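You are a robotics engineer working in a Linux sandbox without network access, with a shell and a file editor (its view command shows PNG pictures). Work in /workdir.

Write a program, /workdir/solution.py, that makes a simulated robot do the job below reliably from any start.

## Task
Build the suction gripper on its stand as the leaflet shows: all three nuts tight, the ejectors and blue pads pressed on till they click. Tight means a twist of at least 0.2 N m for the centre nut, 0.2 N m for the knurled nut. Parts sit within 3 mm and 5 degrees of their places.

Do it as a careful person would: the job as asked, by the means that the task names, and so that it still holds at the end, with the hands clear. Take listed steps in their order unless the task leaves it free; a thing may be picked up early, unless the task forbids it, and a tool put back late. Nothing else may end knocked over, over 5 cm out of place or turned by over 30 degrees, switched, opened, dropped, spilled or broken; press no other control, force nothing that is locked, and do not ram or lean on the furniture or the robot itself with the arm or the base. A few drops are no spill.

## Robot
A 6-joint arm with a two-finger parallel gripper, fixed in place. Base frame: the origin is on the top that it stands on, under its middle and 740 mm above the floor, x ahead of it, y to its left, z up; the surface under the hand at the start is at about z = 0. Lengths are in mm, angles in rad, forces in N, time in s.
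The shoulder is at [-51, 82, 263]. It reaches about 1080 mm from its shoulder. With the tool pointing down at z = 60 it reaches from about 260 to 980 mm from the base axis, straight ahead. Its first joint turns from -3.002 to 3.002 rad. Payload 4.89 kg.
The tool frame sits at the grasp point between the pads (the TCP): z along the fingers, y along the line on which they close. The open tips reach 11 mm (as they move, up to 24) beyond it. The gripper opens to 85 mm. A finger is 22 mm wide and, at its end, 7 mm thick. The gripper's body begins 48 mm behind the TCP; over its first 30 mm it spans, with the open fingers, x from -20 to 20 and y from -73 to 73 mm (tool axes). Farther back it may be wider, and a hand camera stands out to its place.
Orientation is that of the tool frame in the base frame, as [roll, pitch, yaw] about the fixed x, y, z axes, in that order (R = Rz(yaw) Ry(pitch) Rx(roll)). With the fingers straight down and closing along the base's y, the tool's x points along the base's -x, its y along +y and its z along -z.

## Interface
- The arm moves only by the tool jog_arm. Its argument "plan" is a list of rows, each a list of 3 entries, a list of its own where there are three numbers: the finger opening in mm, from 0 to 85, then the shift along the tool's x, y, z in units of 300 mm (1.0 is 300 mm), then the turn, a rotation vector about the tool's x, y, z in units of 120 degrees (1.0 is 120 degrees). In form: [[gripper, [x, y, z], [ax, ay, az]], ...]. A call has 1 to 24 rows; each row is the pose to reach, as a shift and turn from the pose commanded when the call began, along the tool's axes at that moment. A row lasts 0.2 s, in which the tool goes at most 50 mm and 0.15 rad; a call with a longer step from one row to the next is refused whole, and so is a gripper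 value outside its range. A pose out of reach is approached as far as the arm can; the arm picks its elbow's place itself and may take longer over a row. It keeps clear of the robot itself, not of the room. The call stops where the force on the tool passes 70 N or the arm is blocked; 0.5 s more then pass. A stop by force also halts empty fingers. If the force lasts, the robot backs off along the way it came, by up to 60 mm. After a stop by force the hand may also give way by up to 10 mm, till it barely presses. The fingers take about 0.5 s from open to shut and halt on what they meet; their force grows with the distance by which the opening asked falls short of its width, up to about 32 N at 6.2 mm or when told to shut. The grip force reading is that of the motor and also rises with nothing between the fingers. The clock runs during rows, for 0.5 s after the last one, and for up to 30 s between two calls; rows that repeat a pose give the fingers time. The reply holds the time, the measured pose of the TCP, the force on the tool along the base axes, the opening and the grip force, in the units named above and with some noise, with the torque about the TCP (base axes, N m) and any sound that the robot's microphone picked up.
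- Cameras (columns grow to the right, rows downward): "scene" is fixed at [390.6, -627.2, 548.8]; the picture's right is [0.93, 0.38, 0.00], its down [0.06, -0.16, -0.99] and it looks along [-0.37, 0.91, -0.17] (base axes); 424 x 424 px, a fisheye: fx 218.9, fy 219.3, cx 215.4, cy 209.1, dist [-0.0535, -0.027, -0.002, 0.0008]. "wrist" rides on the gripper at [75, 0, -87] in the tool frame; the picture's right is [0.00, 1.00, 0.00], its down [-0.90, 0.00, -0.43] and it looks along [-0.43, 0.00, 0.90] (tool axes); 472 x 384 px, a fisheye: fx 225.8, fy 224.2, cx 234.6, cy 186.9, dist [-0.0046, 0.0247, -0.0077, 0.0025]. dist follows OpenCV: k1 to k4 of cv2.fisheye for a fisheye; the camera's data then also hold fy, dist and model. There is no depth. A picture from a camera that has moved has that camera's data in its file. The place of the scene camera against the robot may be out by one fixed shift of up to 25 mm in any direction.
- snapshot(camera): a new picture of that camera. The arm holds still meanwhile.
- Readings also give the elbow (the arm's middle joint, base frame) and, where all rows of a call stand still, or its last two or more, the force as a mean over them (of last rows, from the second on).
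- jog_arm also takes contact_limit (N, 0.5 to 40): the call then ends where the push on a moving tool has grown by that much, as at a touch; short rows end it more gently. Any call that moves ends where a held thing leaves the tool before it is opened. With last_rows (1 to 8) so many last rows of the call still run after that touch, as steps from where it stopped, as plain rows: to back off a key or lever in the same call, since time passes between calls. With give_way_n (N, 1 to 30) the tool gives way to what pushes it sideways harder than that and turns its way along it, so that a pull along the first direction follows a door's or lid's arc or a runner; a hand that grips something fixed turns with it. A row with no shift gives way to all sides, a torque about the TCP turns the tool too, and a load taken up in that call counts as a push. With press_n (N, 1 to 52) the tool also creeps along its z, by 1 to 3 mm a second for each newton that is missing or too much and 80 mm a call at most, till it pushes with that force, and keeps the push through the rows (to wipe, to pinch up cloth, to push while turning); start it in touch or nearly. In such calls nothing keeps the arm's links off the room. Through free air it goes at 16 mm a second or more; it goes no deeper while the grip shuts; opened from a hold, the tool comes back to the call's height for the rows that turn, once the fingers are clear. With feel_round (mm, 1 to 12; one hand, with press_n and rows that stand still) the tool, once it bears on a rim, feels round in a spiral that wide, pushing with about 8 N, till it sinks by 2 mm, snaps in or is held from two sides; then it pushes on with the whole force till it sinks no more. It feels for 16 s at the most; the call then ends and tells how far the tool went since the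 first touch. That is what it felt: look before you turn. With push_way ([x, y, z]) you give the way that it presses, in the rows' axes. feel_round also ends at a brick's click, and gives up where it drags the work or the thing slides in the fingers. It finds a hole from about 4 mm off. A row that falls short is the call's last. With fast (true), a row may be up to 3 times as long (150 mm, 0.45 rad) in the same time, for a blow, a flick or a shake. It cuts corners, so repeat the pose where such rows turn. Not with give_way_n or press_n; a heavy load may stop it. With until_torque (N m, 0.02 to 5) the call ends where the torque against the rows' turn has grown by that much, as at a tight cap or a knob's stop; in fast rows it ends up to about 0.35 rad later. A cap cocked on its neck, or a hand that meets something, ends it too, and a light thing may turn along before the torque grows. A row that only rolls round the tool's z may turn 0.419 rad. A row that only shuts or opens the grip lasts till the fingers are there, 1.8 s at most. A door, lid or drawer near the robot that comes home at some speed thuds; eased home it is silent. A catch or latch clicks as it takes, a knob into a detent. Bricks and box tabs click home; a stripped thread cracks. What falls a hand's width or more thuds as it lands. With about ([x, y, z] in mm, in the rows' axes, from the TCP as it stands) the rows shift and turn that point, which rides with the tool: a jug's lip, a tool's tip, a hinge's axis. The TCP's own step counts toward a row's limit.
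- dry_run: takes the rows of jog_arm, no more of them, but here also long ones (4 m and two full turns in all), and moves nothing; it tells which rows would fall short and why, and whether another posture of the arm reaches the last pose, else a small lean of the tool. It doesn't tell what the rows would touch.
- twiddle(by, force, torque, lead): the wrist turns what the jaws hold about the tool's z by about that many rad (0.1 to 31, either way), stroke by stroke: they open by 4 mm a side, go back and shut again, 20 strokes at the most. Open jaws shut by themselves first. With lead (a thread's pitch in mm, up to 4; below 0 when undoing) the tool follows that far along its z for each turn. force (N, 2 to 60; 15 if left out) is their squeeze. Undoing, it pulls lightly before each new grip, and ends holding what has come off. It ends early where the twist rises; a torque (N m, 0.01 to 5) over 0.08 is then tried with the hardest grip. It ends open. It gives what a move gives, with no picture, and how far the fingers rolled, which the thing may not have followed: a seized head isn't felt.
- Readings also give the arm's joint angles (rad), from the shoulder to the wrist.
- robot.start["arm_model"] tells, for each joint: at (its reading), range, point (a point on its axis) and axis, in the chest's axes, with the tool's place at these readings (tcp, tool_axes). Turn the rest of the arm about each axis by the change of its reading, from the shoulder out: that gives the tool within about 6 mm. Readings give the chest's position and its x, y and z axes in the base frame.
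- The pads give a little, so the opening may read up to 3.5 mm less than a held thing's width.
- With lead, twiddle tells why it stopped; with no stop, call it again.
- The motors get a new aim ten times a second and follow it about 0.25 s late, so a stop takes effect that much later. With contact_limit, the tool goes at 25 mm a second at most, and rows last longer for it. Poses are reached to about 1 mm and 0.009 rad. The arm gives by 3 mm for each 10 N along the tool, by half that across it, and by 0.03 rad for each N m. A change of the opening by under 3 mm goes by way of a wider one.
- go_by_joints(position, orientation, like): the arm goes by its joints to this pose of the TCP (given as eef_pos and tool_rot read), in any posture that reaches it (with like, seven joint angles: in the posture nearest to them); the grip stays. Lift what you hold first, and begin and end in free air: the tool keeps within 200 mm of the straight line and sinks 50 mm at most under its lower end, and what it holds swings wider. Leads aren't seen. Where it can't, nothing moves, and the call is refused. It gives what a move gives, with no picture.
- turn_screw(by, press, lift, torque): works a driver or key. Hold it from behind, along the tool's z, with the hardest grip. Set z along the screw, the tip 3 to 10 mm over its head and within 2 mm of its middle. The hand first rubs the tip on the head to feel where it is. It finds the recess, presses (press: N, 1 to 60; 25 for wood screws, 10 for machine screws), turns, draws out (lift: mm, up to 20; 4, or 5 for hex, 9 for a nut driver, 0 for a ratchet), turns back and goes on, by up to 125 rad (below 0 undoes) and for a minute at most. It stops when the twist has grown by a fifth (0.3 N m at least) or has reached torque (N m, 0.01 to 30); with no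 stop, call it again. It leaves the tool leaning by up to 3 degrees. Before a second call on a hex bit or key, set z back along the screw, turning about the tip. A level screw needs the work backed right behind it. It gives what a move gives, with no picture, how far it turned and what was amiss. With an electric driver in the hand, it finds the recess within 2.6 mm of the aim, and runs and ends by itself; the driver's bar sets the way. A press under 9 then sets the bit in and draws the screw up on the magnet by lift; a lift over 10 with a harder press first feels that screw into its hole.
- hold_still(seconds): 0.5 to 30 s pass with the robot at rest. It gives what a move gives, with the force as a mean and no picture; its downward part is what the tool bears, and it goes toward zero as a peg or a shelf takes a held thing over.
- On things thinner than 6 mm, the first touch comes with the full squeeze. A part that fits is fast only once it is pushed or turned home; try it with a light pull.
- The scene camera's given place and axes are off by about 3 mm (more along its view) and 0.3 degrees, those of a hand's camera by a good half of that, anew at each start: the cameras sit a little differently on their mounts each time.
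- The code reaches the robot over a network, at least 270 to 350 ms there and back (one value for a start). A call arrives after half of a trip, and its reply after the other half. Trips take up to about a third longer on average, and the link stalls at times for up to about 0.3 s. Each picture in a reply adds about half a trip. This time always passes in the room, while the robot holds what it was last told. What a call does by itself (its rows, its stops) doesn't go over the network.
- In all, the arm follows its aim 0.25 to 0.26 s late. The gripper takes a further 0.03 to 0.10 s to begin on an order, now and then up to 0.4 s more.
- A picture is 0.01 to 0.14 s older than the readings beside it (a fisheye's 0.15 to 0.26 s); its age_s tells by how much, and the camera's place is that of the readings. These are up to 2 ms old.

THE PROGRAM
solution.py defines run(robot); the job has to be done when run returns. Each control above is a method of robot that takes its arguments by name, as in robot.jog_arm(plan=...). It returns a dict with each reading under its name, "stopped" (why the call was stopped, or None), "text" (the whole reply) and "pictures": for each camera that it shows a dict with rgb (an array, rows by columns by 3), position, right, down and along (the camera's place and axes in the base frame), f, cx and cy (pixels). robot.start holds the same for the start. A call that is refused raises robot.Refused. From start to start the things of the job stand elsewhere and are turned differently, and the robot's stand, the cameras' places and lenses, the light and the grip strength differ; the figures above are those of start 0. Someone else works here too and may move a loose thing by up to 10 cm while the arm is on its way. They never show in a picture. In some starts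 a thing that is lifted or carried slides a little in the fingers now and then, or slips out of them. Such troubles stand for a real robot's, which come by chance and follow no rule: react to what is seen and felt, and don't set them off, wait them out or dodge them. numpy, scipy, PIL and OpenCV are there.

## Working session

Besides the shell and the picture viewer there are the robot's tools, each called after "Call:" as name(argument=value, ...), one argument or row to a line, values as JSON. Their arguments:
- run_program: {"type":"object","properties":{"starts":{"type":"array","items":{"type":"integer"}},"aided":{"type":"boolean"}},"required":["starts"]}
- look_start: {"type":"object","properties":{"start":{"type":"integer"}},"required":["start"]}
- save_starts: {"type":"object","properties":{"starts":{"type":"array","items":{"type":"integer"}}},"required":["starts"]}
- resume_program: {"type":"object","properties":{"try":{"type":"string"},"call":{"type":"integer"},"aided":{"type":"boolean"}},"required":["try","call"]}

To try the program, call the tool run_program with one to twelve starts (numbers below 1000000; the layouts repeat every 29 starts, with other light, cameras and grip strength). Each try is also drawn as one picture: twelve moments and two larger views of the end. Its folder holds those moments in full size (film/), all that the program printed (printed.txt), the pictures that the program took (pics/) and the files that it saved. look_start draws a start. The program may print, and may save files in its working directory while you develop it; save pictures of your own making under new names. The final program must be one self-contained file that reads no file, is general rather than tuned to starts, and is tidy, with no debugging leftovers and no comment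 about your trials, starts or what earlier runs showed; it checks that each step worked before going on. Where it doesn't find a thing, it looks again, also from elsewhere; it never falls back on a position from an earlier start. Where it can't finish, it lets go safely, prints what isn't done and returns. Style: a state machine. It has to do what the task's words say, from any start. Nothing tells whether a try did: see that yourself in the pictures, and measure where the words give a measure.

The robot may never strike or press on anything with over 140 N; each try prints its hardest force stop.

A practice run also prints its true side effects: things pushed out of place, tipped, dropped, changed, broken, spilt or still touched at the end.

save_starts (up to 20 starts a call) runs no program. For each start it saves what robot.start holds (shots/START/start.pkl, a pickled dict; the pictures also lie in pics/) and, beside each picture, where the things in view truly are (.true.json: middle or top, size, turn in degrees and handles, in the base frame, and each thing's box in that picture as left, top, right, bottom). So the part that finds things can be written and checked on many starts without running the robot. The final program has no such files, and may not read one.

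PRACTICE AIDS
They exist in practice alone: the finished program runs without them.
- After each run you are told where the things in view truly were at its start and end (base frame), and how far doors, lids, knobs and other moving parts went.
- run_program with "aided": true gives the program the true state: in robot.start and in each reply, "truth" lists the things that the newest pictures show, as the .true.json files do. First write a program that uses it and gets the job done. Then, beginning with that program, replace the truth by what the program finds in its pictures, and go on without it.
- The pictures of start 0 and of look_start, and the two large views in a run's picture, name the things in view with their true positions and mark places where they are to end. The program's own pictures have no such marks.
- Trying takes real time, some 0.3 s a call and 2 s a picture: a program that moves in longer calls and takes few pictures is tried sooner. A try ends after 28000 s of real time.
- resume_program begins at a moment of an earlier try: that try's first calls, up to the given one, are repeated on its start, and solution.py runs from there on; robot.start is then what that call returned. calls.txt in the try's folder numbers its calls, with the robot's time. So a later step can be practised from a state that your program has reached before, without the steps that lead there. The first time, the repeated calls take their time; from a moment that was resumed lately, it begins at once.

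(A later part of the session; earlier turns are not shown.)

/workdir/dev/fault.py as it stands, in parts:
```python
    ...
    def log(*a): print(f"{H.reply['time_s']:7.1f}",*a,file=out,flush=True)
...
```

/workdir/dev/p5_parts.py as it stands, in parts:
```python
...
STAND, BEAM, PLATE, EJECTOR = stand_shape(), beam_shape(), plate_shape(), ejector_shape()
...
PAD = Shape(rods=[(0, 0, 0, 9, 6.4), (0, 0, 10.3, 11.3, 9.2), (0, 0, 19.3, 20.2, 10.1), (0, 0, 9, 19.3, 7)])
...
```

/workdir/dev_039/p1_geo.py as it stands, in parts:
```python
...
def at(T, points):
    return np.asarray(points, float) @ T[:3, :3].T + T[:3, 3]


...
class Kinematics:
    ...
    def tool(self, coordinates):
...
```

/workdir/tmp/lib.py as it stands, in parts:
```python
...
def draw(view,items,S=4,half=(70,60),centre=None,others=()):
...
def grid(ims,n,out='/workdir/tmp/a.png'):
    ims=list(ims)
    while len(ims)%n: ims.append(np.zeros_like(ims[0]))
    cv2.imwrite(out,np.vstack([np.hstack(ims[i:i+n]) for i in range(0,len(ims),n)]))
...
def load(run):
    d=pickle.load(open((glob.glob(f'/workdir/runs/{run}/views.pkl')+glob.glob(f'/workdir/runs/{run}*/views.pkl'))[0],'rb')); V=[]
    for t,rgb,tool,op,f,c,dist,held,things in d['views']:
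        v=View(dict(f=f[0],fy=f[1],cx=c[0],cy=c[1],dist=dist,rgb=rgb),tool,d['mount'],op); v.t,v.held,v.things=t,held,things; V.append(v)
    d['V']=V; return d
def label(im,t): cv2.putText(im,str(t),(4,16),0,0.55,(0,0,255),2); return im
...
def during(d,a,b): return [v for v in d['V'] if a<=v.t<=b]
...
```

Call:
run_program(
  starts=[1740,1741,1742,1743,1744,1757,1758,1759,1760,1761,1762,1763],
)

```text
start 1740: the program ran to its end; ended at 1880 s after 731 calls; force stops 0; side effects: none; picture: runs/041_start1740/film.png
truly, at the start (base frame, mm): flange adapter middle [430.0, 134.0, 10.0], turned -153.0 degrees; cross beam middle [481.0, 24.0, 27.0], turned 31.0 degrees; pad plate middle [280.0, -169.0, 21.0], turned 91.0 degrees; pad plate middle [343.0, 145.0, 29.0], turned 14.0 degrees; centre nut middle [273.0, -63.0, 7.0], turned -145.0 degrees; knurled nut middle [550.0, -23.0, 7.0], turned -171.0 degrees; knurled nut middle [371.0, -153.0, 7.0], turned -44.0 degrees; vacuum ejector middle [615.0, 224.0, 18.0], turned -148.0 degrees; vacuum ejector middle [820.0, 703.0, 18.0], turned -42.0 degrees; suction pad middle [781.0, 408.0, 10.0], turned 164.0 degrees; suction pad middle [628.0, 449.0, 18.0], turned -41.0 degrees; suction pad middle [732.0, 298.0, 10.0], turned -153.0 degrees; suction pad middle [675.0, 352.0, 10.0], turned -32.0 degrees; suction pad middle [580.0, 342.0, 10.0], turned 52.0 degrees; suction pad middle [806.0, 446.0, 10.0], turned 179.0 degrees; suction pad middle [696.0, 690.0, 10.0], turned -29.0 degrees
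truly, at the end (base frame, mm): flange adapter middle [513.0, 265.0, 60.0], turned -135.0 degrees; cross beam middle [513.0, 265.0, 87.0], turned 45.0 degrees; pad plate middle [599.0, 352.0, 103.0], turned -135.0 degrees; pad plate middle [426.0, 179.0, 103.0], turned 45.0 degrees; centre nut middle [513.0, 265.0, 89.0], turned -113.0 degrees; knurled nut middle [426.0, 179.0, 97.0], turned -170.0 degrees; knurled nut middle [599.0, 351.0, 97.0], turned -12.0 degrees; vacuum ejector middle [467.0, 220.0, 100.0], turned -134.0 degrees; vacuum ejector middle [558.0, 310.0, 100.0], turned 46.0 degrees; suction pad middle [647.0, 328.0, 126.0], turned 164.0 degrees; suction pad middle [378.0, 203.0, 126.0], turned -39.0 degrees; suction pad middle [474.0, 155.0, 126.0], turned -150.0 degrees; suction pad middle [402.0, 227.0, 126.0], turned -1.0 degrees; suction pad middle [450.0, 131.0, 126.0], turned 26.0 degrees; suction pad middle [575.0, 400.0, 126.0], turned -180.0 degrees; suction pad middle [551.0, 375.0, 126.0], turned -7.0 degrees
118 INJECT pad plate at [-178.  132.   36.]
123 put_aside: the pad plate slipped out of the fingers
258 put_on: the flange adapter slipped out of the fingers
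712 INJECT pad plate at [-198.  -35.  138.]
717 put_on: the pad plate slipped out of the fingers
773 put_on: the pad plate slipped out of the fingers
797 INJECT pad plate at [-209.   -3.  158.]
803 put_on: the pad plate slipped out of the fingers
843 dragged the pad plate toward the open
887 dragged the pad plate toward the open
927 dragged the pad plate toward the open
1432 put_on: the ejector slipped out of the fingers
1458 INJECT drag tilt 90
1482 dragged the ejector toward the open
1716 INJECT pad at [-105.  -51.  148.]
1720 put_on: the pad slipped out of the fingers
the gripper is built

start 1741: the program ran to its end; ended at 1694 s after 650 calls; force stops 2, the hardest at 70 N; side effects: none; picture: runs/041_start1741/film.png
truly, at the start (base frame, mm): flange adapter middle [277.0, 330.0, 10.0], turned 95.0 degrees; cross beam middle [401.0, 516.0, 25.0], turned 91.0 degrees; pad plate middle [352.0, 113.0, 23.0], turned 168.0 degrees; pad plate middle [188.0, 323.0, 29.0], turned 10.0 degrees; centre nut middle [92.0, 196.0, 8.0], turned 55.0 degrees; knurled nut middle [349.0, 306.0, 8.0], turned 102.0 degrees; knurled nut middle [469.0, 349.0, 8.0], turned 150.0 degrees; vacuum ejector middle [359.0, 883.0, 18.0], turned -133.0 degrees; vacuum ejector middle [513.0, 501.0, 18.0], turned 84.0 degrees; suction pad middle [458.0, 735.0, 11.0], turned -12.0 degrees; suction pad middle [389.0, 795.0, 11.0], turned 136.0 degrees; suction pad middle [483.0, 798.0, 11.0], turned -127.0 degrees; suction pad middle [479.0, 635.0, 11.0], turned 47.0 degrees; suction pad middle [307.0, 646.0, 11.0], turned -15.0 degrees; suction pad middle [358.0, 701.0, 11.0], turned -63.0 degrees; suction pad middle [172.0, 659.0, 11.0], turned 75.0 degrees
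truly, at the end (base frame, mm): flange adapter middle [275.0, 500.0, 60.0], turned 90.0 degrees; cross beam middle [275.0, 500.0, 87.0], turned -90.0 degrees; pad plate middle [275.0, 621.0, 103.0], turned 90.0 degrees; pad plate middle [275.0, 378.0, 103.0], turned -90.0 degrees; centre nut middle [275.0, 500.0, 89.0], turned -37.0 degrees; knurled nut middle [275.0, 378.0, 97.0], turned 42.0 degrees; knurled nut middle [275.0, 622.0, 97.0], turned 143.0 degrees; vacuum ejector middle [275.0, 436.0, 100.0], turned -89.0 degrees; vacuum ejector middle [275.0, 564.0, 100.0], turned 90.0 degrees; suction pad middle [326.0, 638.0, 127.0], turned -13.0 degrees; suction pad middle [224.0, 604.0, 126.0], turned 135.0 degrees; suction pad middle [224.0, 638.0, 127.0], turned -136.0 degrees; suction pad middle [326.0, 395.0, 126.0], turned 77.0 degrees; suction pad middle [326.0, 361.0, 126.0], turned -153.0 degrees; suction pad middle [326.0, 604.0, 126.0], turned -33.0 degrees; suction pad middle [224.0, 361.0, 126.0], turned 105.0 degrees
229 pick: the fingers didn't close on the cross beam
254 pick: the fingers didn't close on the cross beam
621 INJECT pad plate at [-160.   26.  148.]
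626 put_on: the pad plate slipped out of the fingers
634 drag_clear: the pad plate can't be grasped
674 dragged the pad plate toward the open
700 dragged the pad plate toward the open
725 INJECT pad plate at [-173.  195.   76.]
730 put_on: the pad plate slipped out of the fingers
1305 pick: the fingers didn't close on the pad
1611 INJECT pad at [230. -94.  62.]
1616 put_on: the pad slipped out of the fingers
1621 INJECT drag tilt 0
1642 dragged the pad toward the open
the gripper is built

start 1742: the program ran to its end; ended at 1767 s after 706 calls; force stops 0; side effects: none; picture: runs/041_start1742/film.png
truly, at the start (base frame, mm): flange adapter middle [468.0, 352.0, 10.0], turned -141.0 degrees; cross beam middle [284.0, 474.0, 27.0], turned -123.0 degrees; pad plate middle [201.0, 239.0, 35.0], turned -84.0 degrees; pad plate middle [397.0, 201.0, 21.0], turned 171.0 degrees; centre nut middle [274.0, 122.0, 7.0], turned 147.0 degrees; knurled nut middle [267.0, 366.0, 7.0], turned 92.0 degrees; knurled nut middle [335.0, 195.0, 7.0], turned 162.0 degrees; vacuum ejector middle [357.0, 730.0, 18.0], turned -45.0 degrees; vacuum ejector middle [113.0, 783.0, 18.0], turned 31.0 degrees; suction pad middle [129.0, 897.0, 10.0], turned -52.0 degrees; suction pad middle [400.0, 554.0, 10.0], turned 126.0 degrees; suction pad middle [390.0, 665.0, 10.0], turned 76.0 degrees; suction pad middle [157.0, 505.0, 10.0], turned -109.0 degrees; suction pad middle [245.0, 910.0, 18.0], turned 60.0 degrees; suction pad middle [240.0, 662.0, 10.0], turned -130.0 degrees; suction pad middle [260.0, 840.0, 18.0], turned -21.0 degrees
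truly, at the end (base frame, mm): flange adapter middle [275.0, 550.0, 60.0], turned -90.0 degrees; cross beam middle [275.0, 550.0, 87.0], turned -90.0 degrees; pad plate middle [275.0, 428.0, 103.0], turned -89.0 degrees; pad plate middle [274.0, 672.0, 103.0], turned 90.0 degrees; centre nut middle [275.0, 550.0, 89.0], turned 159.0 degrees; knurled nut middle [275.0, 428.0, 97.0], turned 53.0 degrees; knurled nut middle [274.0, 672.0, 97.0], turned -169.0 degrees; vacuum ejector middle [275.0, 486.0, 100.0], turned -89.0 degrees; vacuum ejector middle [275.0, 614.0, 100.0], turned 91.0 degrees; suction pad middle [223.0, 688.0, 126.0], turned -53.0 degrees; suction pad middle [327.0, 411.0, 126.0], turned 124.0 degrees; suction pad middle [326.0, 445.0, 126.0], turned -13.0 degrees; suction pad middle [223.0, 655.0, 126.0], turned -14.0 degrees; suction pad middle [225.0, 410.0, 126.0], turned -106.0 degrees; suction pad middle [325.0, 655.0, 126.0], turned 90.0 degrees; suction pad middle [224.0, 444.0, 126.0], turned -131.0 degrees
173 INJECT ejector at [145.  51.  42.]
178 put_aside: the ejector slipped out of the fingers
229 INJECT flange adapter at [-202.  -96.   46.]
234 put_on: the flange adapter slipped out of the fingers
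338 INJECT flip cross beam
343 put_on: the cross beam slipped out of the fingers
480 INJECT centre nut at [-21. -12. 117.]
485 put_on: the centre nut slipped out of the fingers
501 pick: the centre nut isn't where it was
905 INJECT pad plate at [-199. -110.   29.]
910 put_on: the pad plate slipped out of the fingers
933 put_on: the pad plate slipped out of the fingers
962 INJECT flip pad plate
966 put_on: the pad plate slipped out of the fingers
the gripper is built

start 1743: the program ran to its end; ended at 1417 s after 535 calls; force stops 0; side effects: none; picture: runs/041_start1743/film.png
truly, at the start (base frame, mm): flange adapter middle [459.0, 348.0, 10.0], turned 68.0 degrees; cross beam middle [318.0, 469.0, 26.0], turned -18.0 degrees; pad plate middle [316.0, 107.0, 31.0], turned 4.0 degrees; pad plate middle [225.0, 332.0, 32.0], turned 38.0 degrees; centre nut middle [332.0, 384.0, 7.0], turned 128.0 degrees; knurled nut middle [356.0, 248.0, 7.0], turned 50.0 degrees; knurled nut middle [398.0, 89.0, 7.0], turned 59.0 degrees; vacuum ejector middle [89.0, 866.0, 18.0], turned 133.0 degrees; vacuum ejector middle [440.0, 808.0, 18.0], turned 107.0 degrees; suction pad middle [390.0, 755.0, 10.0], turned 166.0 degrees; suction pad middle [173.0, 582.0, 10.0], turned 7.0 degrees; suction pad middle [241.0, 671.0, 10.0], turned -89.0 degrees; suction pad middle [431.0, 916.0, 10.0], turned -131.0 degrees; suction pad middle [42.0, 777.0, 10.0], turned 69.0 degrees; suction pad middle [318.0, 605.0, 20.0], turned 124.0 degrees; suction pad middle [354.0, 943.0, 10.0], turned 43.0 degrees
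truly, at the end (base frame, mm): flange adapter middle [275.0, 550.0, 60.0], turned 90.0 degrees; cross beam middle [275.0, 550.0, 87.0], turned 90.0 degrees; pad plate middle [274.0, 672.0, 103.0], turned 90.0 degrees; pad plate middle [275.0, 428.0, 103.0], turned -90.0 degrees; centre nut middle [275.0, 550.0, 89.0], turned 160.0 degrees; knurled nut middle [275.0, 428.0, 97.0], turned 54.0 degrees; knurled nut middle [275.0, 672.0, 97.0], turned 118.0 degrees; vacuum ejector middle [275.0, 614.0, 100.0], turned 90.0 degrees; vacuum ejector middle [275.0, 486.0, 100.0], turned 91.0 degrees; suction pad middle [325.0, 689.0, 126.0], turned 136.0 degrees; suction pad middle [224.0, 411.0, 126.0], turned 9.0 degrees; suction pad middle [326.0, 445.0, 126.0], turned -89.0 degrees; suction pad middle [325.0, 655.0, 126.0], turned -135.0 degrees; suction pad middle [223.0, 689.0, 126.0], turned 54.0 degrees; suction pad middle [326.0, 411.0, 126.0], turned -162.0 degrees; suction pad middle [223.0, 655.0, 126.0], turned 44.0 degrees
213 INJECT pad at [-105.  113.   68.]
218 put_aside: the pad slipped out of the fingers
1362 INJECT pad at [213. 215.  40.]
1366 put_aside: the pad slipped out of the fingers
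the gripper is built

start 1744: the program ran to its end; ended at 1553 s after 587 calls; force stops 0; side effects: none; picture: runs/041_start1744/film.png
truly, at the start (base frame, mm): flange adapter middle [336.0, 341.0, 10.0], turned 23.0 degrees; cross beam middle [363.0, 570.0, 24.0], turned 119.0 degrees; pad plate middle [185.0, 313.0, 21.0], turned -44.0 degrees; pad plate middle [466.0, 25.0, 21.0], turned -15.0 degrees; centre nut middle [239.0, 379.0, 7.0], turned 131.0 degrees; knurled nut middle [375.0, 189.0, 7.0], turned -165.0 degrees; knurled nut middle [400.0, 271.0, 7.0], turned -67.0 degrees; vacuum ejector middle [191.0, 670.0, 18.0], turned -86.0 degrees; vacuum ejector middle [155.0, 918.0, 18.0], turned 61.0 degrees; suction pad middle [443.0, 854.0, 10.0], turned 34.0 degrees; suction pad middle [446.0, 744.0, 10.0], turned -124.0 degrees; suction pad middle [382.0, 751.0, 10.0], turned -74.0 degrees; suction pad middle [508.0, 614.0, 10.0], turned -24.0 degrees; suction pad middle [300.0, 963.0, 10.0], turned 110.0 degrees; suction pad middle [434.0, 924.0, 10.0], turned -45.0 degrees
truly, at the end (base frame, mm): flange adapter middle [275.0, 500.0, 60.0], turned 90.0 degrees; cross beam middle [275.0, 500.0, 87.0], turned 90.0 degrees; pad plate middle [275.0, 377.0, 103.0], turned -90.0 degrees; pad plate middle [275.0, 622.0, 103.0], turned 90.0 degrees; centre nut middle [275.0, 500.0, 89.0], turned 101.0 degrees; knurled nut middle [276.0, 622.0, 97.0], turned -160.0 degrees; knurled nut middle [275.0, 378.0, 97.0], turned 13.0 degrees; vacuum ejector middle [275.0, 564.0, 100.0], turned 91.0 degrees; vacuum ejector middle [275.0, 436.0, 100.0], turned 91.0 degrees; suction pad middle [224.0, 394.0, 126.0], turned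 6.0 degrees; suction pad middle [326.0, 639.0, 126.0], turned -133.0 degrees; suction pad middle [224.0, 639.0, 126.0], turned 62.0 degrees; suction pad middle [326.0, 605.0, 126.0], turned -75.0 degrees; suction pad middle [326.0, 394.0, 126.0], turned -25.0 degrees; suction pad middle [224.0, 605.0, 127.0], turned 142.0 degrees; suction pad middle [326.0, 360.0, 126.0], turned -75.0 degrees
115 INJECT pad plate at [-178.   94.   25.]
120 put_aside: the pad plate slipped out of the fingers
284 INJECT pad plate at [-165.  131.   40.]
289 put_aside: the pad plate slipped out of the fingers
673 INJECT knurled nut at [-252.  -38.   44.]
678 put_on: the knurled nut slipped out of the fingers
1504 INJECT pad at [140. -50. 148.]
1509 put_on: the pad slipped out of the fingers
the gripper is built

start 1757: the program ran to its end; ended at 1783 s after 684 calls; force stops 0; side effects: none; picture: runs/041_start1757/film.png
truly, at the start (base frame, mm): flange adapter middle [429.0, 94.0, 10.0], turned -31.0 degrees; cross beam middle [444.0, 500.0, 33.0], turned 90.0 degrees; pad plate middle [374.0, 272.0, 32.0], turned 44.0 degrees; pad plate middle [240.0, 409.0, 28.0], turned 177.0 degrees; centre nut middle [485.0, 203.0, 7.0], turned 24.0 degrees; knurled nut middle [338.0, 351.0, 7.0], turned 81.0 degrees; vacuum ejector middle [377.0, 660.0, 18.0], turned 130.0 degrees; vacuum ejector middle [263.0, 970.0, 18.0], turned -151.0 degrees; suction pad middle [483.0, 677.0, 10.0], turned -173.0 degrees; suction pad middle [244.0, 651.0, 10.0], turned 128.0 degrees; suction pad middle [365.0, 731.0, 10.0], turned 140.0 degrees; suction pad middle [352.0, 588.0, 10.0], turned 119.0 degrees; suction pad middle [418.0, 799.0, 10.0], turned -30.0 degrees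; suction pad middle [224.0, 749.0, 18.0], turned 75.0 degrees
truly, at the end (base frame, mm): flange adapter middle [274.0, 500.0, 60.0], turned 90.0 degrees; cross beam middle [274.0, 500.0, 87.0], turned 90.0 degrees; pad plate middle [275.0, 622.0, 103.0], turned 90.0 degrees; pad plate middle [274.0, 378.0, 103.0], turned 89.0 degrees; centre nut middle [274.0, 500.0, 89.0], turned 24.0 degrees; knurled nut middle [275.0, 622.0, 97.0], turned 75.0 degrees; knurled nut middle [274.0, 378.0, 97.0], turned 131.0 degrees; vacuum ejector middle [275.0, 564.0, 100.0], turned -90.0 degrees; vacuum ejector middle [274.0, 436.0, 100.0], turned -90.0 degrees; suction pad middle [223.0, 361.0, 126.0], turned -134.0 degrees; suction pad middle [325.0, 361.0, 126.0], turned -145.0 degrees; suction pad middle [326.0, 605.0, 126.0], turned -143.0 degrees; suction pad middle [224.0, 605.0, 126.0], turned 127.0 degrees; suction pad middle [326.0, 639.0, 126.0], turned 140.0 degrees; suction pad middle [223.0, 395.0, 126.0], turned 149.0 degrees; suction pad middle [325.0, 395.0, 126.0], turned -61.0 degrees
187 put_aside: the pad plate slipped out of the fingers
952 INJECT knurled nut at [-47. -24. 170.]
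957 put_on: the knurled nut slipped out of the fingers
1432 INJECT ejector at [-63.   0. 133.]
1437 put_on: the ejector slipped out of the fingers
1556 INJECT pad at [-104.  -50.  148.]
1561 put_on: the pad slipped out of the fingers
1571 fasten: the pad isn't in its seat
the gripper is built

start 1758: the program ran to its end; ended at 1635 s after 640 calls; force stops 0; side effects: none; picture: runs/041_start1758/film.png
truly, at the start (base frame, mm): flange adapter middle [365.0, 381.0, 10.0], turned -170.0 degrees; cross beam middle [445.0, 500.0, 33.0], turned 90.0 degrees; pad plate middle [395.0, 245.0, 21.0], turned -51.0 degrees; pad plate middle [487.0, 23.0, 21.0], turned -4.0 degrees; centre nut middle [119.0, 376.0, 7.0], turned -145.0 degrees; knurled nut middle [441.0, -12.0, 7.0], turned -44.0 degrees; knurled nut middle [418.0, 56.0, 7.0], turned -21.0 degrees; vacuum ejector middle [382.0, 684.0, 18.0], turned 99.0 degrees; suction pad middle [409.0, 789.0, 10.0], turned 114.0 degrees; suction pad middle [321.0, 633.0, 10.0], turned 40.0 degrees; suction pad middle [171.0, 544.0, 10.0], turned -38.0 degrees; suction pad middle [278.0, 782.0, 18.0], turned -31.0 degrees; suction pad middle [192.0, 631.0, 10.0], turned -55.0 degrees; suction pad middle [394.0, 957.0, 10.0], turned -51.0 degrees; suction pad middle [273.0, 623.0, 10.0], turned -140.0 degrees
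truly, at the end (base frame, mm): flange adapter middle [275.0, 499.0, 60.0], turned -90.0 degrees; cross beam middle [275.0, 500.0, 87.0], turned 90.0 degrees; pad plate middle [276.0, 378.0, 103.0], turned -89.0 degrees; pad plate middle [274.0, 621.0, 103.0], turned 90.0 degrees; centre nut middle [275.0, 500.0, 89.0], turned -169.0 degrees; knurled nut middle [276.0, 378.0, 97.0], turned -49.0 degrees; knurled nut middle [275.0, 622.0, 97.0], turned -27.0 degrees; vacuum ejector middle [275.0, 436.0, 100.0], turned 91.0 degrees; vacuum ejector middle [275.0, 564.0, 100.0], turned 91.0 degrees; suction pad middle [325.0, 638.0, 126.0], turned 112.0 degrees; suction pad middle [326.0, 396.0, 126.0], turned -176.0 degrees; suction pad middle [223.0, 604.0, 126.0], turned -117.0 degrees; suction pad middle [225.0, 360.0, 126.0], turned -70.0 degrees; suction pad middle [325.0, 604.0, 126.0], turned -31.0 degrees; suction pad middle [224.0, 393.0, 127.0], turned 3.0 degrees; suction pad middle [223.0, 638.0, 126.0], turned -48.0 degrees
166 INJECT pad at [ 98. 132.  40.]
170 put_aside: the pad slipped out of the fingers
603 INJECT knurled nut at [-219.  -44.   53.]
608 put_on: the knurled nut slipped out of the fingers
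638 INJECT knurled nut at [-253.  -19.   95.]
643 put_aside: the knurled nut slipped out of the fingers
692 INJECT knurled nut at [-124.   -0.  129.]
696 put_on: the knurled nut slipped out of the fingers
708 fasten: the knurled nut isn't in its seat
the gripper is built

start 1759: the program ran to its end; ended at 1633 s after 661 calls; force stops 0; side effects: none; picture: runs/041_start1759/film.png
truly, at the start (base frame, mm): flange adapter middle [533.0, 8.0, 10.0], turned 28.0 degrees; cross beam middle [464.0, 196.0, 26.0], turned -99.0 degrees; pad plate middle [227.0, -170.0, 28.0], turned -55.0 degrees; pad plate middle [414.0, -75.0, 21.0], turned -145.0 degrees; centre nut middle [577.0, -55.0, 7.0], turned 173.0 degrees; knurled nut middle [371.0, 117.0, 7.0], turned 126.0 degrees; knurled nut middle [262.0, -196.0, 7.0], turned -96.0 degrees; vacuum ejector middle [769.0, 301.0, 18.0], turned -167.0 degrees; vacuum ejector middle [722.0, 253.0, 18.0], turned 93.0 degrees; suction pad middle [701.0, 156.0, 14.0], turned 28.0 degrees; suction pad middle [607.0, 324.0, 10.0], turned -94.0 degrees; suction pad middle [685.0, 568.0, 10.0], turned -123.0 degrees; suction pad middle [818.0, 611.0, 10.0], turned 137.0 degrees; suction pad middle [602.0, 112.0, 10.0], turned -38.0 degrees; suction pad middle [736.0, 420.0, 18.0], turned -70.0 degrees; suction pad middle [879.0, 631.0, 10.0], turned 39.0 degrees
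truly, at the end (base frame, mm): flange adapter middle [548.0, 230.0, 60.0], turned 45.0 degrees; cross beam middle [548.0, 230.0, 87.0], turned -135.0 degrees; pad plate middle [635.0, 316.0, 103.0], turned -135.0 degrees; pad plate middle [462.0, 144.0, 103.0], turned -135.0 degrees; centre nut middle [548.0, 230.0, 89.0], turned 168.0 degrees; knurled nut middle [462.0, 144.0, 97.0], turned 70.0 degrees; knurled nut middle [635.0, 316.0, 97.0], turned -38.0 degrees; vacuum ejector middle [594.0, 275.0, 100.0], turned -135.0 degrees; vacuum ejector middle [503.0, 185.0, 100.0], turned 45.0 degrees; suction pad middle [510.0, 120.0, 126.0], turned -1.0 degrees; suction pad middle [413.0, 168.0, 126.0], turned -151.0 degrees; suction pad middle [683.0, 292.0, 126.0], turned -123.0 degrees; suction pad middle [611.0, 364.0, 126.0], turned 167.0 degrees; suction pad middle [486.0, 96.0, 126.0], turned -67.0 degrees; suction pad middle [437.0, 192.0, 126.0], turned -69.0 degrees; suction pad middle [659.0, 268.0, 126.0], turned -84.0 degrees
141 put_aside: the pad slipped out of the fingers
168 put_aside: something lies on the spot
176 put_aside: something lies on the spot
185 put_aside: something lies on the spot
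194 put_aside: something lies on the spot
205 put_aside: something lies on the spot
213 put_aside: something lies on the spot
217 INJECT pad at [-19. 119.  66.]
222 put_aside: the pad slipped out of the fingers
636 INJECT pad plate at [-436. -110.   42.]
641 put_aside: the pad plate slipped out of the fingers
1297 INJECT pad at [-36. 132.  40.]
1302 put_aside: the pad slipped out of the fingers
the gripper is built

start 1760: the program ran to its end; ended at 2240 s after 848 calls; force stops 0; side effects: none; picture: runs/041_start1760/film.png
truly, at the start (base frame, mm): flange adapter middle [421.0, -87.0, 10.0], turned 143.0 degrees; cross beam middle [597.0, 110.0, 33.0], turned 45.0 degrees; pad plate middle [274.0, -80.0, 28.0], turned -52.0 degrees; pad plate middle [398.0, 79.0, 30.0], turned -20.0 degrees; centre nut middle [534.0, 120.0, 7.0], turned 54.0 degrees; knurled nut middle [275.0, -123.0, 9.0], turned -58.0 degrees; vacuum ejector middle [649.0, 566.0, 18.0], turned -27.0 degrees; vacuum ejector middle [826.0, 436.0, 18.0], turned 32.0 degrees; suction pad middle [664.0, 610.0, 10.0], turned 130.0 degrees; suction pad middle [588.0, 485.0, 10.0], turned -56.0 degrees; suction pad middle [594.0, 323.0, 10.0], turned -179.0 degrees; suction pad middle [770.0, 243.0, 10.0], turned 160.0 degrees; suction pad middle [514.0, 197.0, 20.0], turned 106.0 degrees; suction pad middle [859.0, 362.0, 10.0], turned 162.0 degrees; suction pad middle [380.0, 313.0, 10.0], turned -17.0 degrees; suction pad middle [472.0, 420.0, 10.0], turned 27.0 degrees
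truly, at the end (base frame, mm): flange adapter middle [477.0, 230.0, 60.0], turned -135.0 degrees; cross beam middle [477.0, 230.0, 87.0], turned 45.0 degrees; pad plate middle [391.0, 144.0, 103.0], turned 45.0 degrees; pad plate middle [563.0, 316.0, 103.0], turned -135.0 degrees; centre nut middle [477.0, 230.0, 89.0], turned 98.0 degrees; knurled nut middle [564.0, 316.0, 97.0], turned 9.0 degrees; knurled nut middle [391.0, 144.0, 97.0], turned -55.0 degrees; vacuum ejector middle [432.0, 185.0, 100.0], turned 45.0 degrees; vacuum ejector middle [522.0, 275.0, 100.0], turned 45.0 degrees; suction pad middle [539.0, 364.0, 126.0], turned 61.0 degrees; suction pad middle [515.0, 340.0, 126.0], turned -53.0 degrees; suction pad middle [439.0, 120.0, 126.0], turned -179.0 degrees; suction pad middle [587.0, 268.0, 126.0], turned 147.0 degrees; suction pad middle [415.0, 96.0, 126.0], turned -44.0 degrees; suction pad middle [611.0, 292.0, 126.0], turned 159.0 degrees; suction pad middle [342.0, 168.0, 126.0], turned -46.0 degrees
290 INJECT knurled nut at [-182. -110.   40.]
295 put_aside: the knurled nut slipped out of the fingers
497 INJECT centre nut at [  1.   0. 121.]
502 put_on: the centre nut slipped out of the fingers
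514 fasten: the centre nut isn't in its seat
584 INJECT centre nut at [-122.  -81.   52.]
588 put_aside: the centre nut slipped out of the fingers
1039 INJECT pad plate at [-347. -137.   40.]
1044 put_aside: the pad plate slipped out of the fingers
2120 put_on: the pad slipped out of the fingers
the gripper is built

start 1761: the program ran to its end; ended at 1972 s after 787 calls; force stops 0; side effects: none; picture: runs/041_start1761/film.png
truly, at the start (base frame, mm): flange adapter middle [515.0, 76.0, 10.0], turned -89.0 degrees; cross beam middle [565.0, 7.0, 32.0], turned -136.0 degrees; pad plate middle [299.0, -132.0, 30.0], turned 73.0 degrees; pad plate middle [382.0, 36.0, 29.0], turned 62.0 degrees; centre nut middle [228.0, -180.0, 7.0], turned -139.0 degrees; knurled nut middle [403.0, -110.0, 7.0], turned 104.0 degrees; knurled nut middle [306.0, 163.0, 7.0], turned 136.0 degrees; vacuum ejector middle [741.0, 228.0, 18.0], turned 140.0 degrees; vacuum ejector middle [793.0, 288.0, 18.0], turned 3.0 degrees; suction pad middle [644.0, 214.0, 10.0], turned 14.0 degrees; suction pad middle [559.0, 336.0, 10.0], turned -128.0 degrees; suction pad middle [842.0, 231.0, 10.0], turned -167.0 degrees; suction pad middle [589.0, 230.0, 10.0], turned -123.0 degrees; suction pad middle [502.0, 399.0, 10.0], turned 53.0 degrees; suction pad middle [932.0, 482.0, 10.0], turned 14.0 degrees; suction pad middle [629.0, 476.0, 10.0], turned 152.0 degrees
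truly, at the end (base frame, mm): flange adapter middle [513.0, 195.0, 60.0], turned -135.0 degrees; cross beam middle [512.0, 195.0, 87.0], turned -135.0 degrees; pad plate middle [426.0, 109.0, 103.0], turned 44.0 degrees; pad plate middle [598.0, 281.0, 103.0], turned 45.0 degrees; centre nut middle [513.0, 195.0, 89.0], turned -83.0 degrees; knurled nut middle [599.0, 281.0, 97.0], turned 149.0 degrees; knurled nut middle [426.0, 109.0, 97.0], turned -166.0 degrees; vacuum ejector middle [467.0, 149.0, 100.0], turned -134.0 degrees; vacuum ejector middle [558.0, 240.0, 100.0], turned 45.0 degrees; suction pad middle [378.0, 133.0, 126.0], turned 12.0 degrees; suction pad middle [403.0, 157.0, 126.0], turned -128.0 degrees; suction pad middle [646.0, 257.0, 126.0], turned 120.0 degrees; suction pad middle [450.0, 60.0, 126.0], turned -150.0 degrees; suction pad middle [474.0, 84.0, 126.0], turned 50.0 degrees; suction pad middle [550.0, 305.0, 126.0], turned 14.0 degrees; suction pad middle [622.0, 233.0, 126.0], turned 123.0 degrees
132 put_aside: the pad plate slipped out of the fingers
290 INJECT flange adapter at [  0.   1. 122.]
295 put_on: the flange adapter slipped out of the fingers
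313 put_on: the cross beam slipped out of the fingers
661 put_on: the pad plate slipped out of the fingers
802 INJECT knurled nut at [-117.   47.  145.]
807 put_on: the knurled nut slipped out of the fingers
840 pick: the fingers didn't close on the knurled nut
887 pick: the fingers didn't close on the knurled nut
1215 pick: the knurled nut slipped out of the fingers
1683 INJECT pad at [152. -96. 150.]
1687 put_on: the pad slipped out of the fingers
the gripper is built

start 1762: the program ran to its end; ended at 2217 s after 929 calls; force stops 0; side effects: none; picture: runs/041_start1762/film.png
truly, at the start (base frame, mm): flange adapter middle [363.0, 404.0, 10.0], turned 108.0 degrees; cross beam middle [480.0, 489.0, 29.0], turned -98.0 degrees; pad plate middle [446.0, 205.0, 30.0], turned 156.0 degrees; pad plate middle [187.0, 346.0, 21.0], turned 89.0 degrees; centre nut middle [156.0, 261.0, 7.0], turned 173.0 degrees; knurled nut middle [296.0, 388.0, 7.0], turned 174.0 degrees; vacuum ejector middle [127.0, 576.0, 18.0], turned -175.0 degrees; vacuum ejector middle [411.0, 896.0, 18.0], turned -70.0 degrees; suction pad middle [459.0, 739.0, 10.0], turned -94.0 degrees; suction pad middle [144.0, 784.0, 10.0], turned -146.0 degrees; suction pad middle [403.0, 814.0, 10.0], turned -42.0 degrees; suction pad middle [227.0, 634.0, 10.0], turned 107.0 degrees; suction pad middle [124.0, 503.0, 10.0], turned -84.0 degrees; suction pad middle [163.0, 863.0, 10.0], turned -28.0 degrees; suction pad middle [418.0, 739.0, 10.0], turned -85.0 degrees; suction pad middle [88.0, 855.0, 10.0], turned 109.0 degrees
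truly, at the end (base frame, mm): flange adapter middle [275.0, 499.0, 60.0], turned 90.0 degrees; cross beam middle [275.0, 499.0, 87.0], turned -90.0 degrees; pad plate middle [275.0, 621.0, 103.0], turned -90.0 degrees; pad plate middle [275.0, 378.0, 103.0], turned 90.0 degrees; centre nut middle [275.0, 500.0, 89.0], turned 135.0 degrees; knurled nut middle [275.0, 377.0, 97.0], turned 173.0 degrees; knurled nut middle [275.0, 621.0, 97.0], turned 112.0 degrees; vacuum ejector middle [275.0, 435.0, 100.0], turned 90.0 degrees; vacuum ejector middle [275.0, 564.0, 100.0], turned -89.0 degrees; suction pad middle [326.0, 604.0, 126.0], turned -94.0 degrees; suction pad middle [224.0, 394.0, 126.0], turned -146.0 degrees; suction pad middle [326.0, 638.0, 126.0], turned -43.0 degrees; suction pad middle [224.0, 360.0, 126.0], turned -162.0 degrees; suction pad middle [326.0, 361.0, 126.0], turned -117.0 degrees; suction pad middle [224.0, 604.0, 126.0], turned -28.0 degrees; suction pad middle [326.0, 395.0, 126.0], turned -84.0 degrees
400 put_on: the cross beam slipped out of the fingers
933 pick: the fingers didn't close on the pad plate
972 put_on: the pad plate slipped out of the fingers
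987 fasten: the pad plate isn't in its seat
1214 INJECT knurled nut at [-121.   -0.  130.]
1219 put_on: the knurled nut slipped out of the fingers
1652 INJECT ejector at [-45. 101.  76.]
1657 put_on: the ejector slipped out of the fingers
1738 put_aside: something lies on the spot
1773 INJECT ejector at [-65. 149.  98.]
1778 put_aside: the ejector slipped out of the fingers
1850 put_aside: the spot isn't bare
1857 put_aside: something lies on the spot
1864 put_aside: something lies on the spot
1868 INJECT ejector at [-229.  -78.   49.]
1872 put_aside: the ejector slipped out of the fingers
the gripper is built

start 1763: the program ran to its end; ended at 1653 s after 628 calls; force stops 0; side effects: none; picture: runs/041_start1763/film.png
truly, at the start (base frame, mm): flange adapter middle [456.0, -8.0, 10.0], turned -52.0 degrees; cross beam middle [259.0, 500.0, 25.0], turned -35.0 degrees; pad plate middle [425.0, 56.0, 21.0], turned -29.0 degrees; pad plate middle [327.0, 227.0, 23.0], turned 25.0 degrees; centre nut middle [258.0, -119.0, 8.0], turned -141.0 degrees; knurled nut middle [169.0, 192.0, 8.0], turned -66.0 degrees; knurled nut middle [378.0, 247.0, 8.0], turned -24.0 degrees; vacuum ejector middle [451.0, 594.0, 18.0], turned 177.0 degrees; vacuum ejector middle [444.0, 773.0, 18.0], turned -5.0 degrees; suction pad middle [353.0, 789.0, 11.0], turned -77.0 degrees; suction pad middle [73.0, 682.0, 11.0], turned 8.0 degrees; suction pad middle [387.0, 857.0, 11.0], turned 19.0 degrees; suction pad middle [442.0, 877.0, 11.0], turned -26.0 degrees; suction pad middle [493.0, 688.0, 11.0], turned 158.0 degrees; suction pad middle [131.0, 655.0, 11.0], turned -8.0 degrees; suction pad middle [171.0, 737.0, 11.0], turned 90.0 degrees
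truly, at the end (base frame, mm): flange adapter middle [275.0, 400.0, 60.0], turned 90.0 degrees; cross beam middle [275.0, 399.0, 87.0], turned -90.0 degrees; pad plate middle [274.0, 521.0, 103.0], turned -90.0 degrees; pad plate middle [274.0, 278.0, 103.0], turned -90.0 degrees; centre nut middle [275.0, 400.0, 89.0], turned -56.0 degrees; knurled nut middle [275.0, 521.0, 97.0], turned 142.0 degrees; knurled nut middle [275.0, 277.0, 97.0], turned -52.0 degrees; vacuum ejector middle [275.0, 335.0, 100.0], turned -90.0 degrees; vacuum ejector middle [275.0, 463.0, 100.0], turned 91.0 degrees; suction pad middle [325.0, 538.0, 126.0], turned -76.0 degrees; suction pad middle [223.0, 294.0, 126.0], turned -16.0 degrees; suction pad middle [223.0, 538.0, 126.0], turned 18.0 degrees; suction pad middle [325.0, 504.0, 126.0], turned -56.0 degrees; suction pad middle [325.0, 295.0, 126.0], turned -174.0 degrees; suction pad middle [224.0, 261.0, 127.0], turned -129.0 degrees; suction pad middle [223.0, 504.0, 127.0], turned 60.0 degrees
95 pick: the fingers met something beside the pad plate
247 pick: the centre nut isn't where it was
530 INJECT pad plate at [-122.    0.  128.]
535 put_on: the pad plate slipped out of the fingers
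558 INJECT pad plate at [ 93.  -1. 132.]
562 put_on: the pad plate slipped out of the fingers
904 INJECT knurled nut at [-61. 105. 102.]
909 put_on: the knurled nut slipped out of the fingers
969 INJECT knurled nut at [ -6. 157. 109.]
974 put_aside: the knurled nut slipped out of the fingers
the gripper is built
```

```bash
cd /workdir; cat tmp/w.sh; tmp/w.sh 041_start1741 212 285 170; echo; tmp/w.sh 041_start1759 141 180 170; echo; tmp/w.sh 041_start1762 1715 1750 170
```

```text
#!/bin/bash
# w.sh run_start t0 t1
awk -v a=$2 -v b=$3 '$1>=a && $1<=b' /workdir/runs/$1/log.txt | sed 's/array//g; s/np.float64//g; s/  */ /g; s/\[ /[/g; s/; the commanded pose.*//; s/worldlean/wl/' | cut -c1-${4:-170}
 212.1 look 35
 212.1 height 0.2 [-0.31 0.07 0.2 -0.05 -0.05 -0.53] 
 212.1 SAY the flange adapter is on
 212.1 plan cross beam [409.33 515.75 10.67] tilt 32 aside False ('cost 6.1 sq 1 flip 0 open 48 back 72 wl 31', 'tip', ([20., -0., 8.])) cpu 0.2
 216.8 look 36
 216.8 refresh True [0.17 -0.54 0.81 -0.01 -0.1 -0.1 ]
 219.9 settle [-0.65 -0.03 -0.64 -0.12 -0.08 0.27] 3.1 s
 224.0 feel [0.6 0.31 -0.81]
 225.2 grip 29.0 28.8 [-2.04 -0.02 4.23]
 229.0 SAY pick: the fingers didn't close on the cross beam
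 233.2 look 37
 236.3 look 38
 236.3 detect 2 [('cross beam', ([411.28, 516.41, 9.25]), 29)]
 236.3 plan cross beam [411.28 516.41 9.25] tilt 29 aside False ('cost 4.8 sq 1 flip 0 open 48 back 72 wl 29', 'tip', ([-0., -0., 8.])) cpu 0.1
 240.6 look 39
 240.6 refresh True [0.14 -0.19 0.67 -0.24 0.08 0. ]
 242.6 settle [0.35 -0.42 -0.32 -0.12 -0.02 -0. ] 2.0 s
 247.0 feel touched [0.4 -1.31 -1.4 ]
 249.3 grip 29.0 30.9 [1.78 -0.14 7.28]
 253.8 SAY pick: the fingers didn't close on the cross beam
 258.6 look 40
 261.6 look 41
 261.6 detect 2 [('cross beam', ([409.13, 517.47, 8.73]), 28)]
 261.6 plan cross beam [409.13 517.47 8.73] tilt 28 aside False ('cost 3.1 sq 1 flip 0 open 45 back 60 wl 27', 'tip', ([0. , 0. , 6.5])) cpu 0.0
 267.9 look 42
 267.9 refresh True [-0.68 -0.3 1.24 -0.79 -0.01 0.06]
 270.9 settle [-0.39 -0.71 0.41 0.25 0.11 0.13] 3.0 s
 275.0 feel [-0.34 0.86 -0.96]
 276.3 grip 29.0 39.7 [0.88 0.26 3.58]
 276.3 look 43
 276.3 hold q 1.00 change [1.36 0.54 -0.91 1.3 -0.4 0.06] mid [-0.84 0.03 24.87] w 39.7
 278.8 feel [-0.05 0.07 1.34]

 141.3 SAY put_aside: the pad slipped out of the fingers
 143.0 look 28
 145.9 look 29
 145.9 detect 2 [('pad', ([812.66, 253.76, 6.06]), 73)]
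 145.9 plan pad [607.41 322.83 0. ] tilt 0 aside True ('cost 0.0 sq 0 flip 0 open 32 back 48 wl 0', 'tip', ([0., 0., 6.])) cpu 0.3
 149.1 look 30
 149.1 refresh True [0.67 0.55 -0. -0. 0. 0. ]
 152.8 settle [-0.04 0.5 -0.36 0.09 -0.11 -0.11] 3.7 s
 157.0 feel [-0. -0. 0.44]
 158.2 grip 9.0 19.9 [-0.14 0.08 0.5 ]
 158.2 look 31
 158.2 hold q 0.88 change [-0.51 0.01 -0. -0. -0. -0. ] mid [0.52 -0.01 14.7 ] w 19.9
 160.5 feel [0.22 -0.46 -0.16]
 162.3 look 32
 162.3 hold q 0.00 change [0. 0. 0. 0. 0. 0.] mid [0.52 -0.01 14.7 ] w 19.9
 166.2 feel touched [-0.25 0.17 -18.78]
 167.7 SAY put_aside: something lies on the spot
 169.1 look 33
 169.1 hold q 0.00 change [0. 0. 0. 0. 0. 0.] mid [0.52 -0.01 14.7 ] w 19.9
 171.3 look 34
 171.3 hold q 0.00 change [0. 0. 0. 0. 0. 0.] mid [0.52 -0.01 14.7 ] w 19.9
 175.1 feel touched [-0.03 0.45 -18.68]
 176.5 SAY put_aside: something lies on the spot
 177.9 look 35
 177.9 hold q 0.00 change [0. 0. 0. 0. 0. 0.] mid [0.52 -0.01 14.7 ] w 19.9
 180.0 look 36
 180.0 hold q 0.00 change [0. 0. 0. 0. 0. 0.] mid [0.52 -0.01 14.7 ] w 19.9

 1719.0 feel [0.43 -0.06 -0.02]
 1720.1 grip 26.6 38.1 [-0.11 0.17 -0.06]
 1720.1 look 208
 1720.1 hold q 0.71 change [0.31 -0.01 0. -0. -0. -0.34] mid [-5.74 -0.02 21.8 ] w 38.1
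 1722.3 feel [-0.07 -0.33 -0.16]
 1732.5 look 209
 1732.5 hold q 0.49 change [-0. -0.45 5.47 -0. -0. -0.03] mid [-5.74 0.42 16.33] w 38.1
 1736.7 feel touched [12.45 0.18 -6.42]
 1738.3 SAY put_aside: something lies on the spot
 1739.7 look 210
 1739.7 hold q 0.53 change [0. -0.13 -0.01 0. -0. 0.44] mid [-5.74 0.6 16.34] w 38.1
 1750.0 look 211
 1750.0 hold q 0.46 change [0.01 0.61 -0.22 0. -0. 2.25] mid [-5.74 0.21 16.55] w 38.1
```

```bash
cd /workdir && grep -n "reply" runs/041_start1741/log.txt | grep -v "snap\|twiddle\|touch\|strokes\|torque asked\|press" | cut -c1-220 | head; cat > tmp/v.py <<'E'
exec(open('/workdir/tmp/lib.py').read())
ims=[]
d=load('041_start1759')
for v in during(d,158,170)[:3]: ims.append(label(draw(v,[(PAD,v.tool@v.held)],3,(52,52),centre=at(v.tool,(0,0,15))),'%.0f'%v.t))
d=load('041_start1762')
for v in during(d,1720,1740)[:3]+during(d,1835,1857)[:3]:
    if v.held is not None: ims.append(label(draw(v,[(EJECTOR,v.tool@v.held)],3,(52,52),centre=at(v.tool,(0,0,15))),'%.0f'%v.t))
grid(ims[:8],4)
E
OMP_NUM_THREADS=1 python3 tmp/v.py
```

```text
209:  653.9     reply ['stopped in row 1: the force on the tool passed its limit at 70 N (the readings are from after the stop); the c']
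223:  695.9     reply ['stopped in row 2: the force on the tool passed its limit at 70 N (the readings are from after the stop); the c']
```

View /workdir/tmp/a.png

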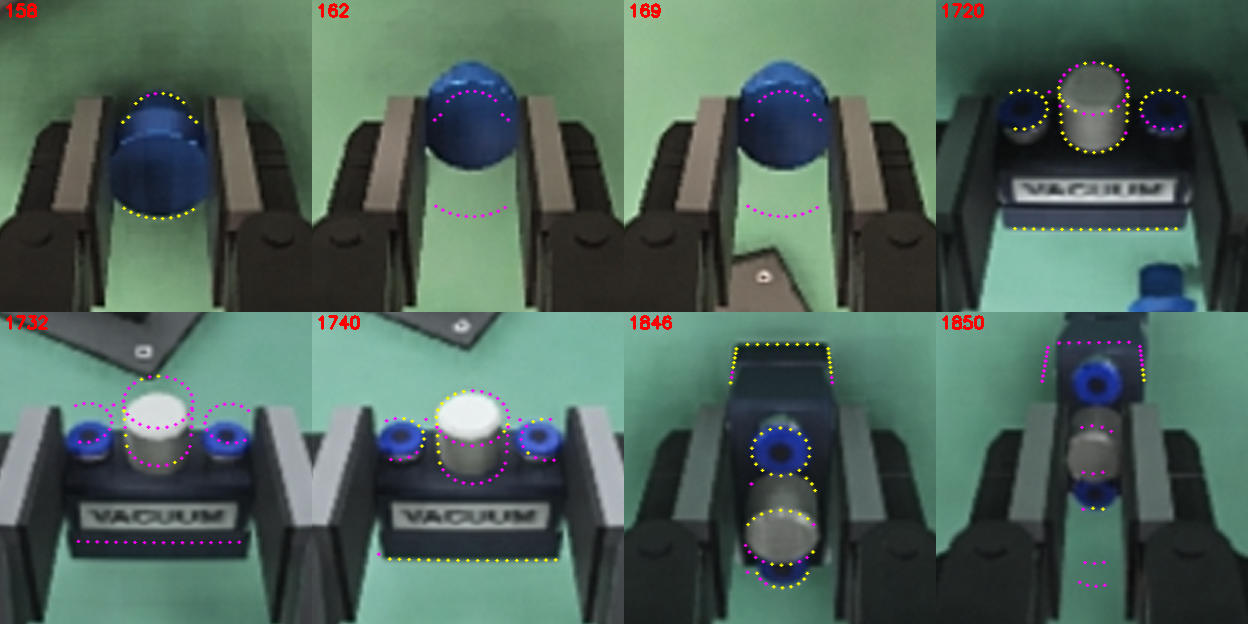

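```bash
cd /workdir && tmp/w.sh 041_start1741 626 712 200; cat > tmp/v.py <<'E'
import glob,re
for f in sorted(glob.glob('/workdir/runs/03[5-8]*/log.txt')+glob.glob('/workdir/runs/041*/log.txt')):
    kind=None;prev=None;out=[]
    for l in open(f):
        m=re.match(r'\s*([\d.]+) plan (\w+ ?\w*) ?\[',l)
        if m and 'False cpu' not in l[-22:]: kind=m[2];prev=None
        m=re.match(r'\s*([\d.]+)\s+hold q ([\d.]+) change \[(.*?)\]',l)
        if m:
            q=float(m[2]); ch=[float(x) for x in m[3].split()]
            if prev is not None and (q<0.45 and prev>=0.45 or abs(ch[2])>5): out.append(f'{m[1]} {kind} {prev}->{q} dz {ch[2]:.0f}')
            prev=q
    if out: print(f.split('/')[-2],'; '.join(out)[:300])
E
python3 tmp/v.py
```

```text
 630.3 look 65
 633.5 look 66
 633.5 detect 2 [('pad plate', ([282.54, 308.65, 7. ]), 15)]
 633.5 plan pad plate [282.54 308.65 7. ] tilt 15 aside False False cpu 0.5
 633.5 plan pad plate [282.54 308.65 7. ] tilt 15 aside False False cpu 0.5
 633.5 drag pad plate [282.54 308.65 7. ] 15 None
 633.5 SAY drag_clear: the pad plate can't be grasped
 640.2 look 67
 643.2 look 68
 643.2 detect 2 [('pad plate', ([282.76, 308.68, 7.51]), 16)]
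 643.2 plan pad plate [282.76 308.68 7.51] tilt 16 aside False False cpu 0.5
 643.2 plan pad plate [282.76 308.68 7.51] tilt 16 aside False False cpu 0.5
 643.2 drag pad plate [282.76 308.68 7.51] 16 (0, 71, ([-127.58, 57.65, 0. ]), ([0.51, 54.4 , -8.41]))
 651.9 feel [-0.34 0.48 -0.22]
 653.9 reply ['stopped in row 1: the force on the tool passed its limit at 70 N (the readings are from after the stop); the c']
 653.9 grip 46 58.7 [-0.62 -0.31 3.06]
 667.7 feel [-0.19 -0.16 0.38]
 669.0 feel touched [-0.33 -0.2 -13.52]
 673.5 SAY dragged the pad plate toward the open
 675.4 look 69
 677.8 look 70
 677.8 detect 2 [('pad plate', ([150.75, 380.15, -0.07]), 1)]
 677.8 plan pad plate [150.75 380.15 -0.07] tilt 1 aside False False cpu 0.6
 677.8 plan pad plate [150.75 380.15 -0.07] tilt 1 aside False False cpu 0.6
 677.8 drag pad plate [150.75 380.15 -0.07] 1 (0, 21, ([9.58, -33.66, 0. ]), ([-14.97, 52.79, 14.7 ]))
 689.6 feel [-0.99 0.73 0.44]
 690.8 grip -4 11.5 [0. -0.03 1.51]
 694.7 feel [-0.37 0.77 1.64]
 695.9 reply ['stopped in row 2: the force on the tool passed its limit at 70 N (the readings are from after the stop); the c']
 695.9 feel touched [-0.47 0.97 -12.06]
 697.2 grip 21 21.5 [0.06 0.27 0.2 ]
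 700.3 SAY dragged the pad plate toward the open
 704.4 look 71
 706.9 look 72
 706.9 detect 2 [('pad plate', ([160.74, 345.73, 0.57]), 1)]
 706.9 plan pad plate [160.74 345.73 0.57] tilt 1 aside False ('cost 0.0 sq 1 flip 0 open 68 back 48 wl 0', 'tip', ([0. , -0. , 1.5])) cpu 0.0
 711.1 look 73
 711.1 refresh True [-0.13 -0.08 -0.23 0.04 -0.28 -0.15]
035_start895 248.1 ejector  0.59->0.31 dz 0; 397.5 cross beam 0.97->0.97 dz -5
035_start898 1478.8 pad  0.9->0.88 dz -12
036_start1160 1313.6 pad  0.81->0.8 dz 7
036_start1161 1270.6 pad  0.78->0.0 dz 0; 1353.9 pad  0.56->0.44 dz -0
036_start1169 1446.0 pad  0.6->0.44 dz -0; 1508.7 pad  0.8->0.77 dz 5
037_start1174 1145.5 ejector  0.54->0.4 dz -1; 1173.9 ejector  0.7->0.85 dz 7; 1221.2 ejector  0.8->0.1 dz 0; 1409.5 pad  0.56->0.69 dz 5
037_start1175 1293.0 pad  0.8->0.84 dz -9
038_start1185 231.9 ejector  0.62->0.33 dz 0
041_start1759 162.3 pad  0.88->0.0 dz 0
041_start1762 1732.5 ejector  0.71->0.49 dz 5; 1850.4 ejector  0.83->0.2 dz 0
```

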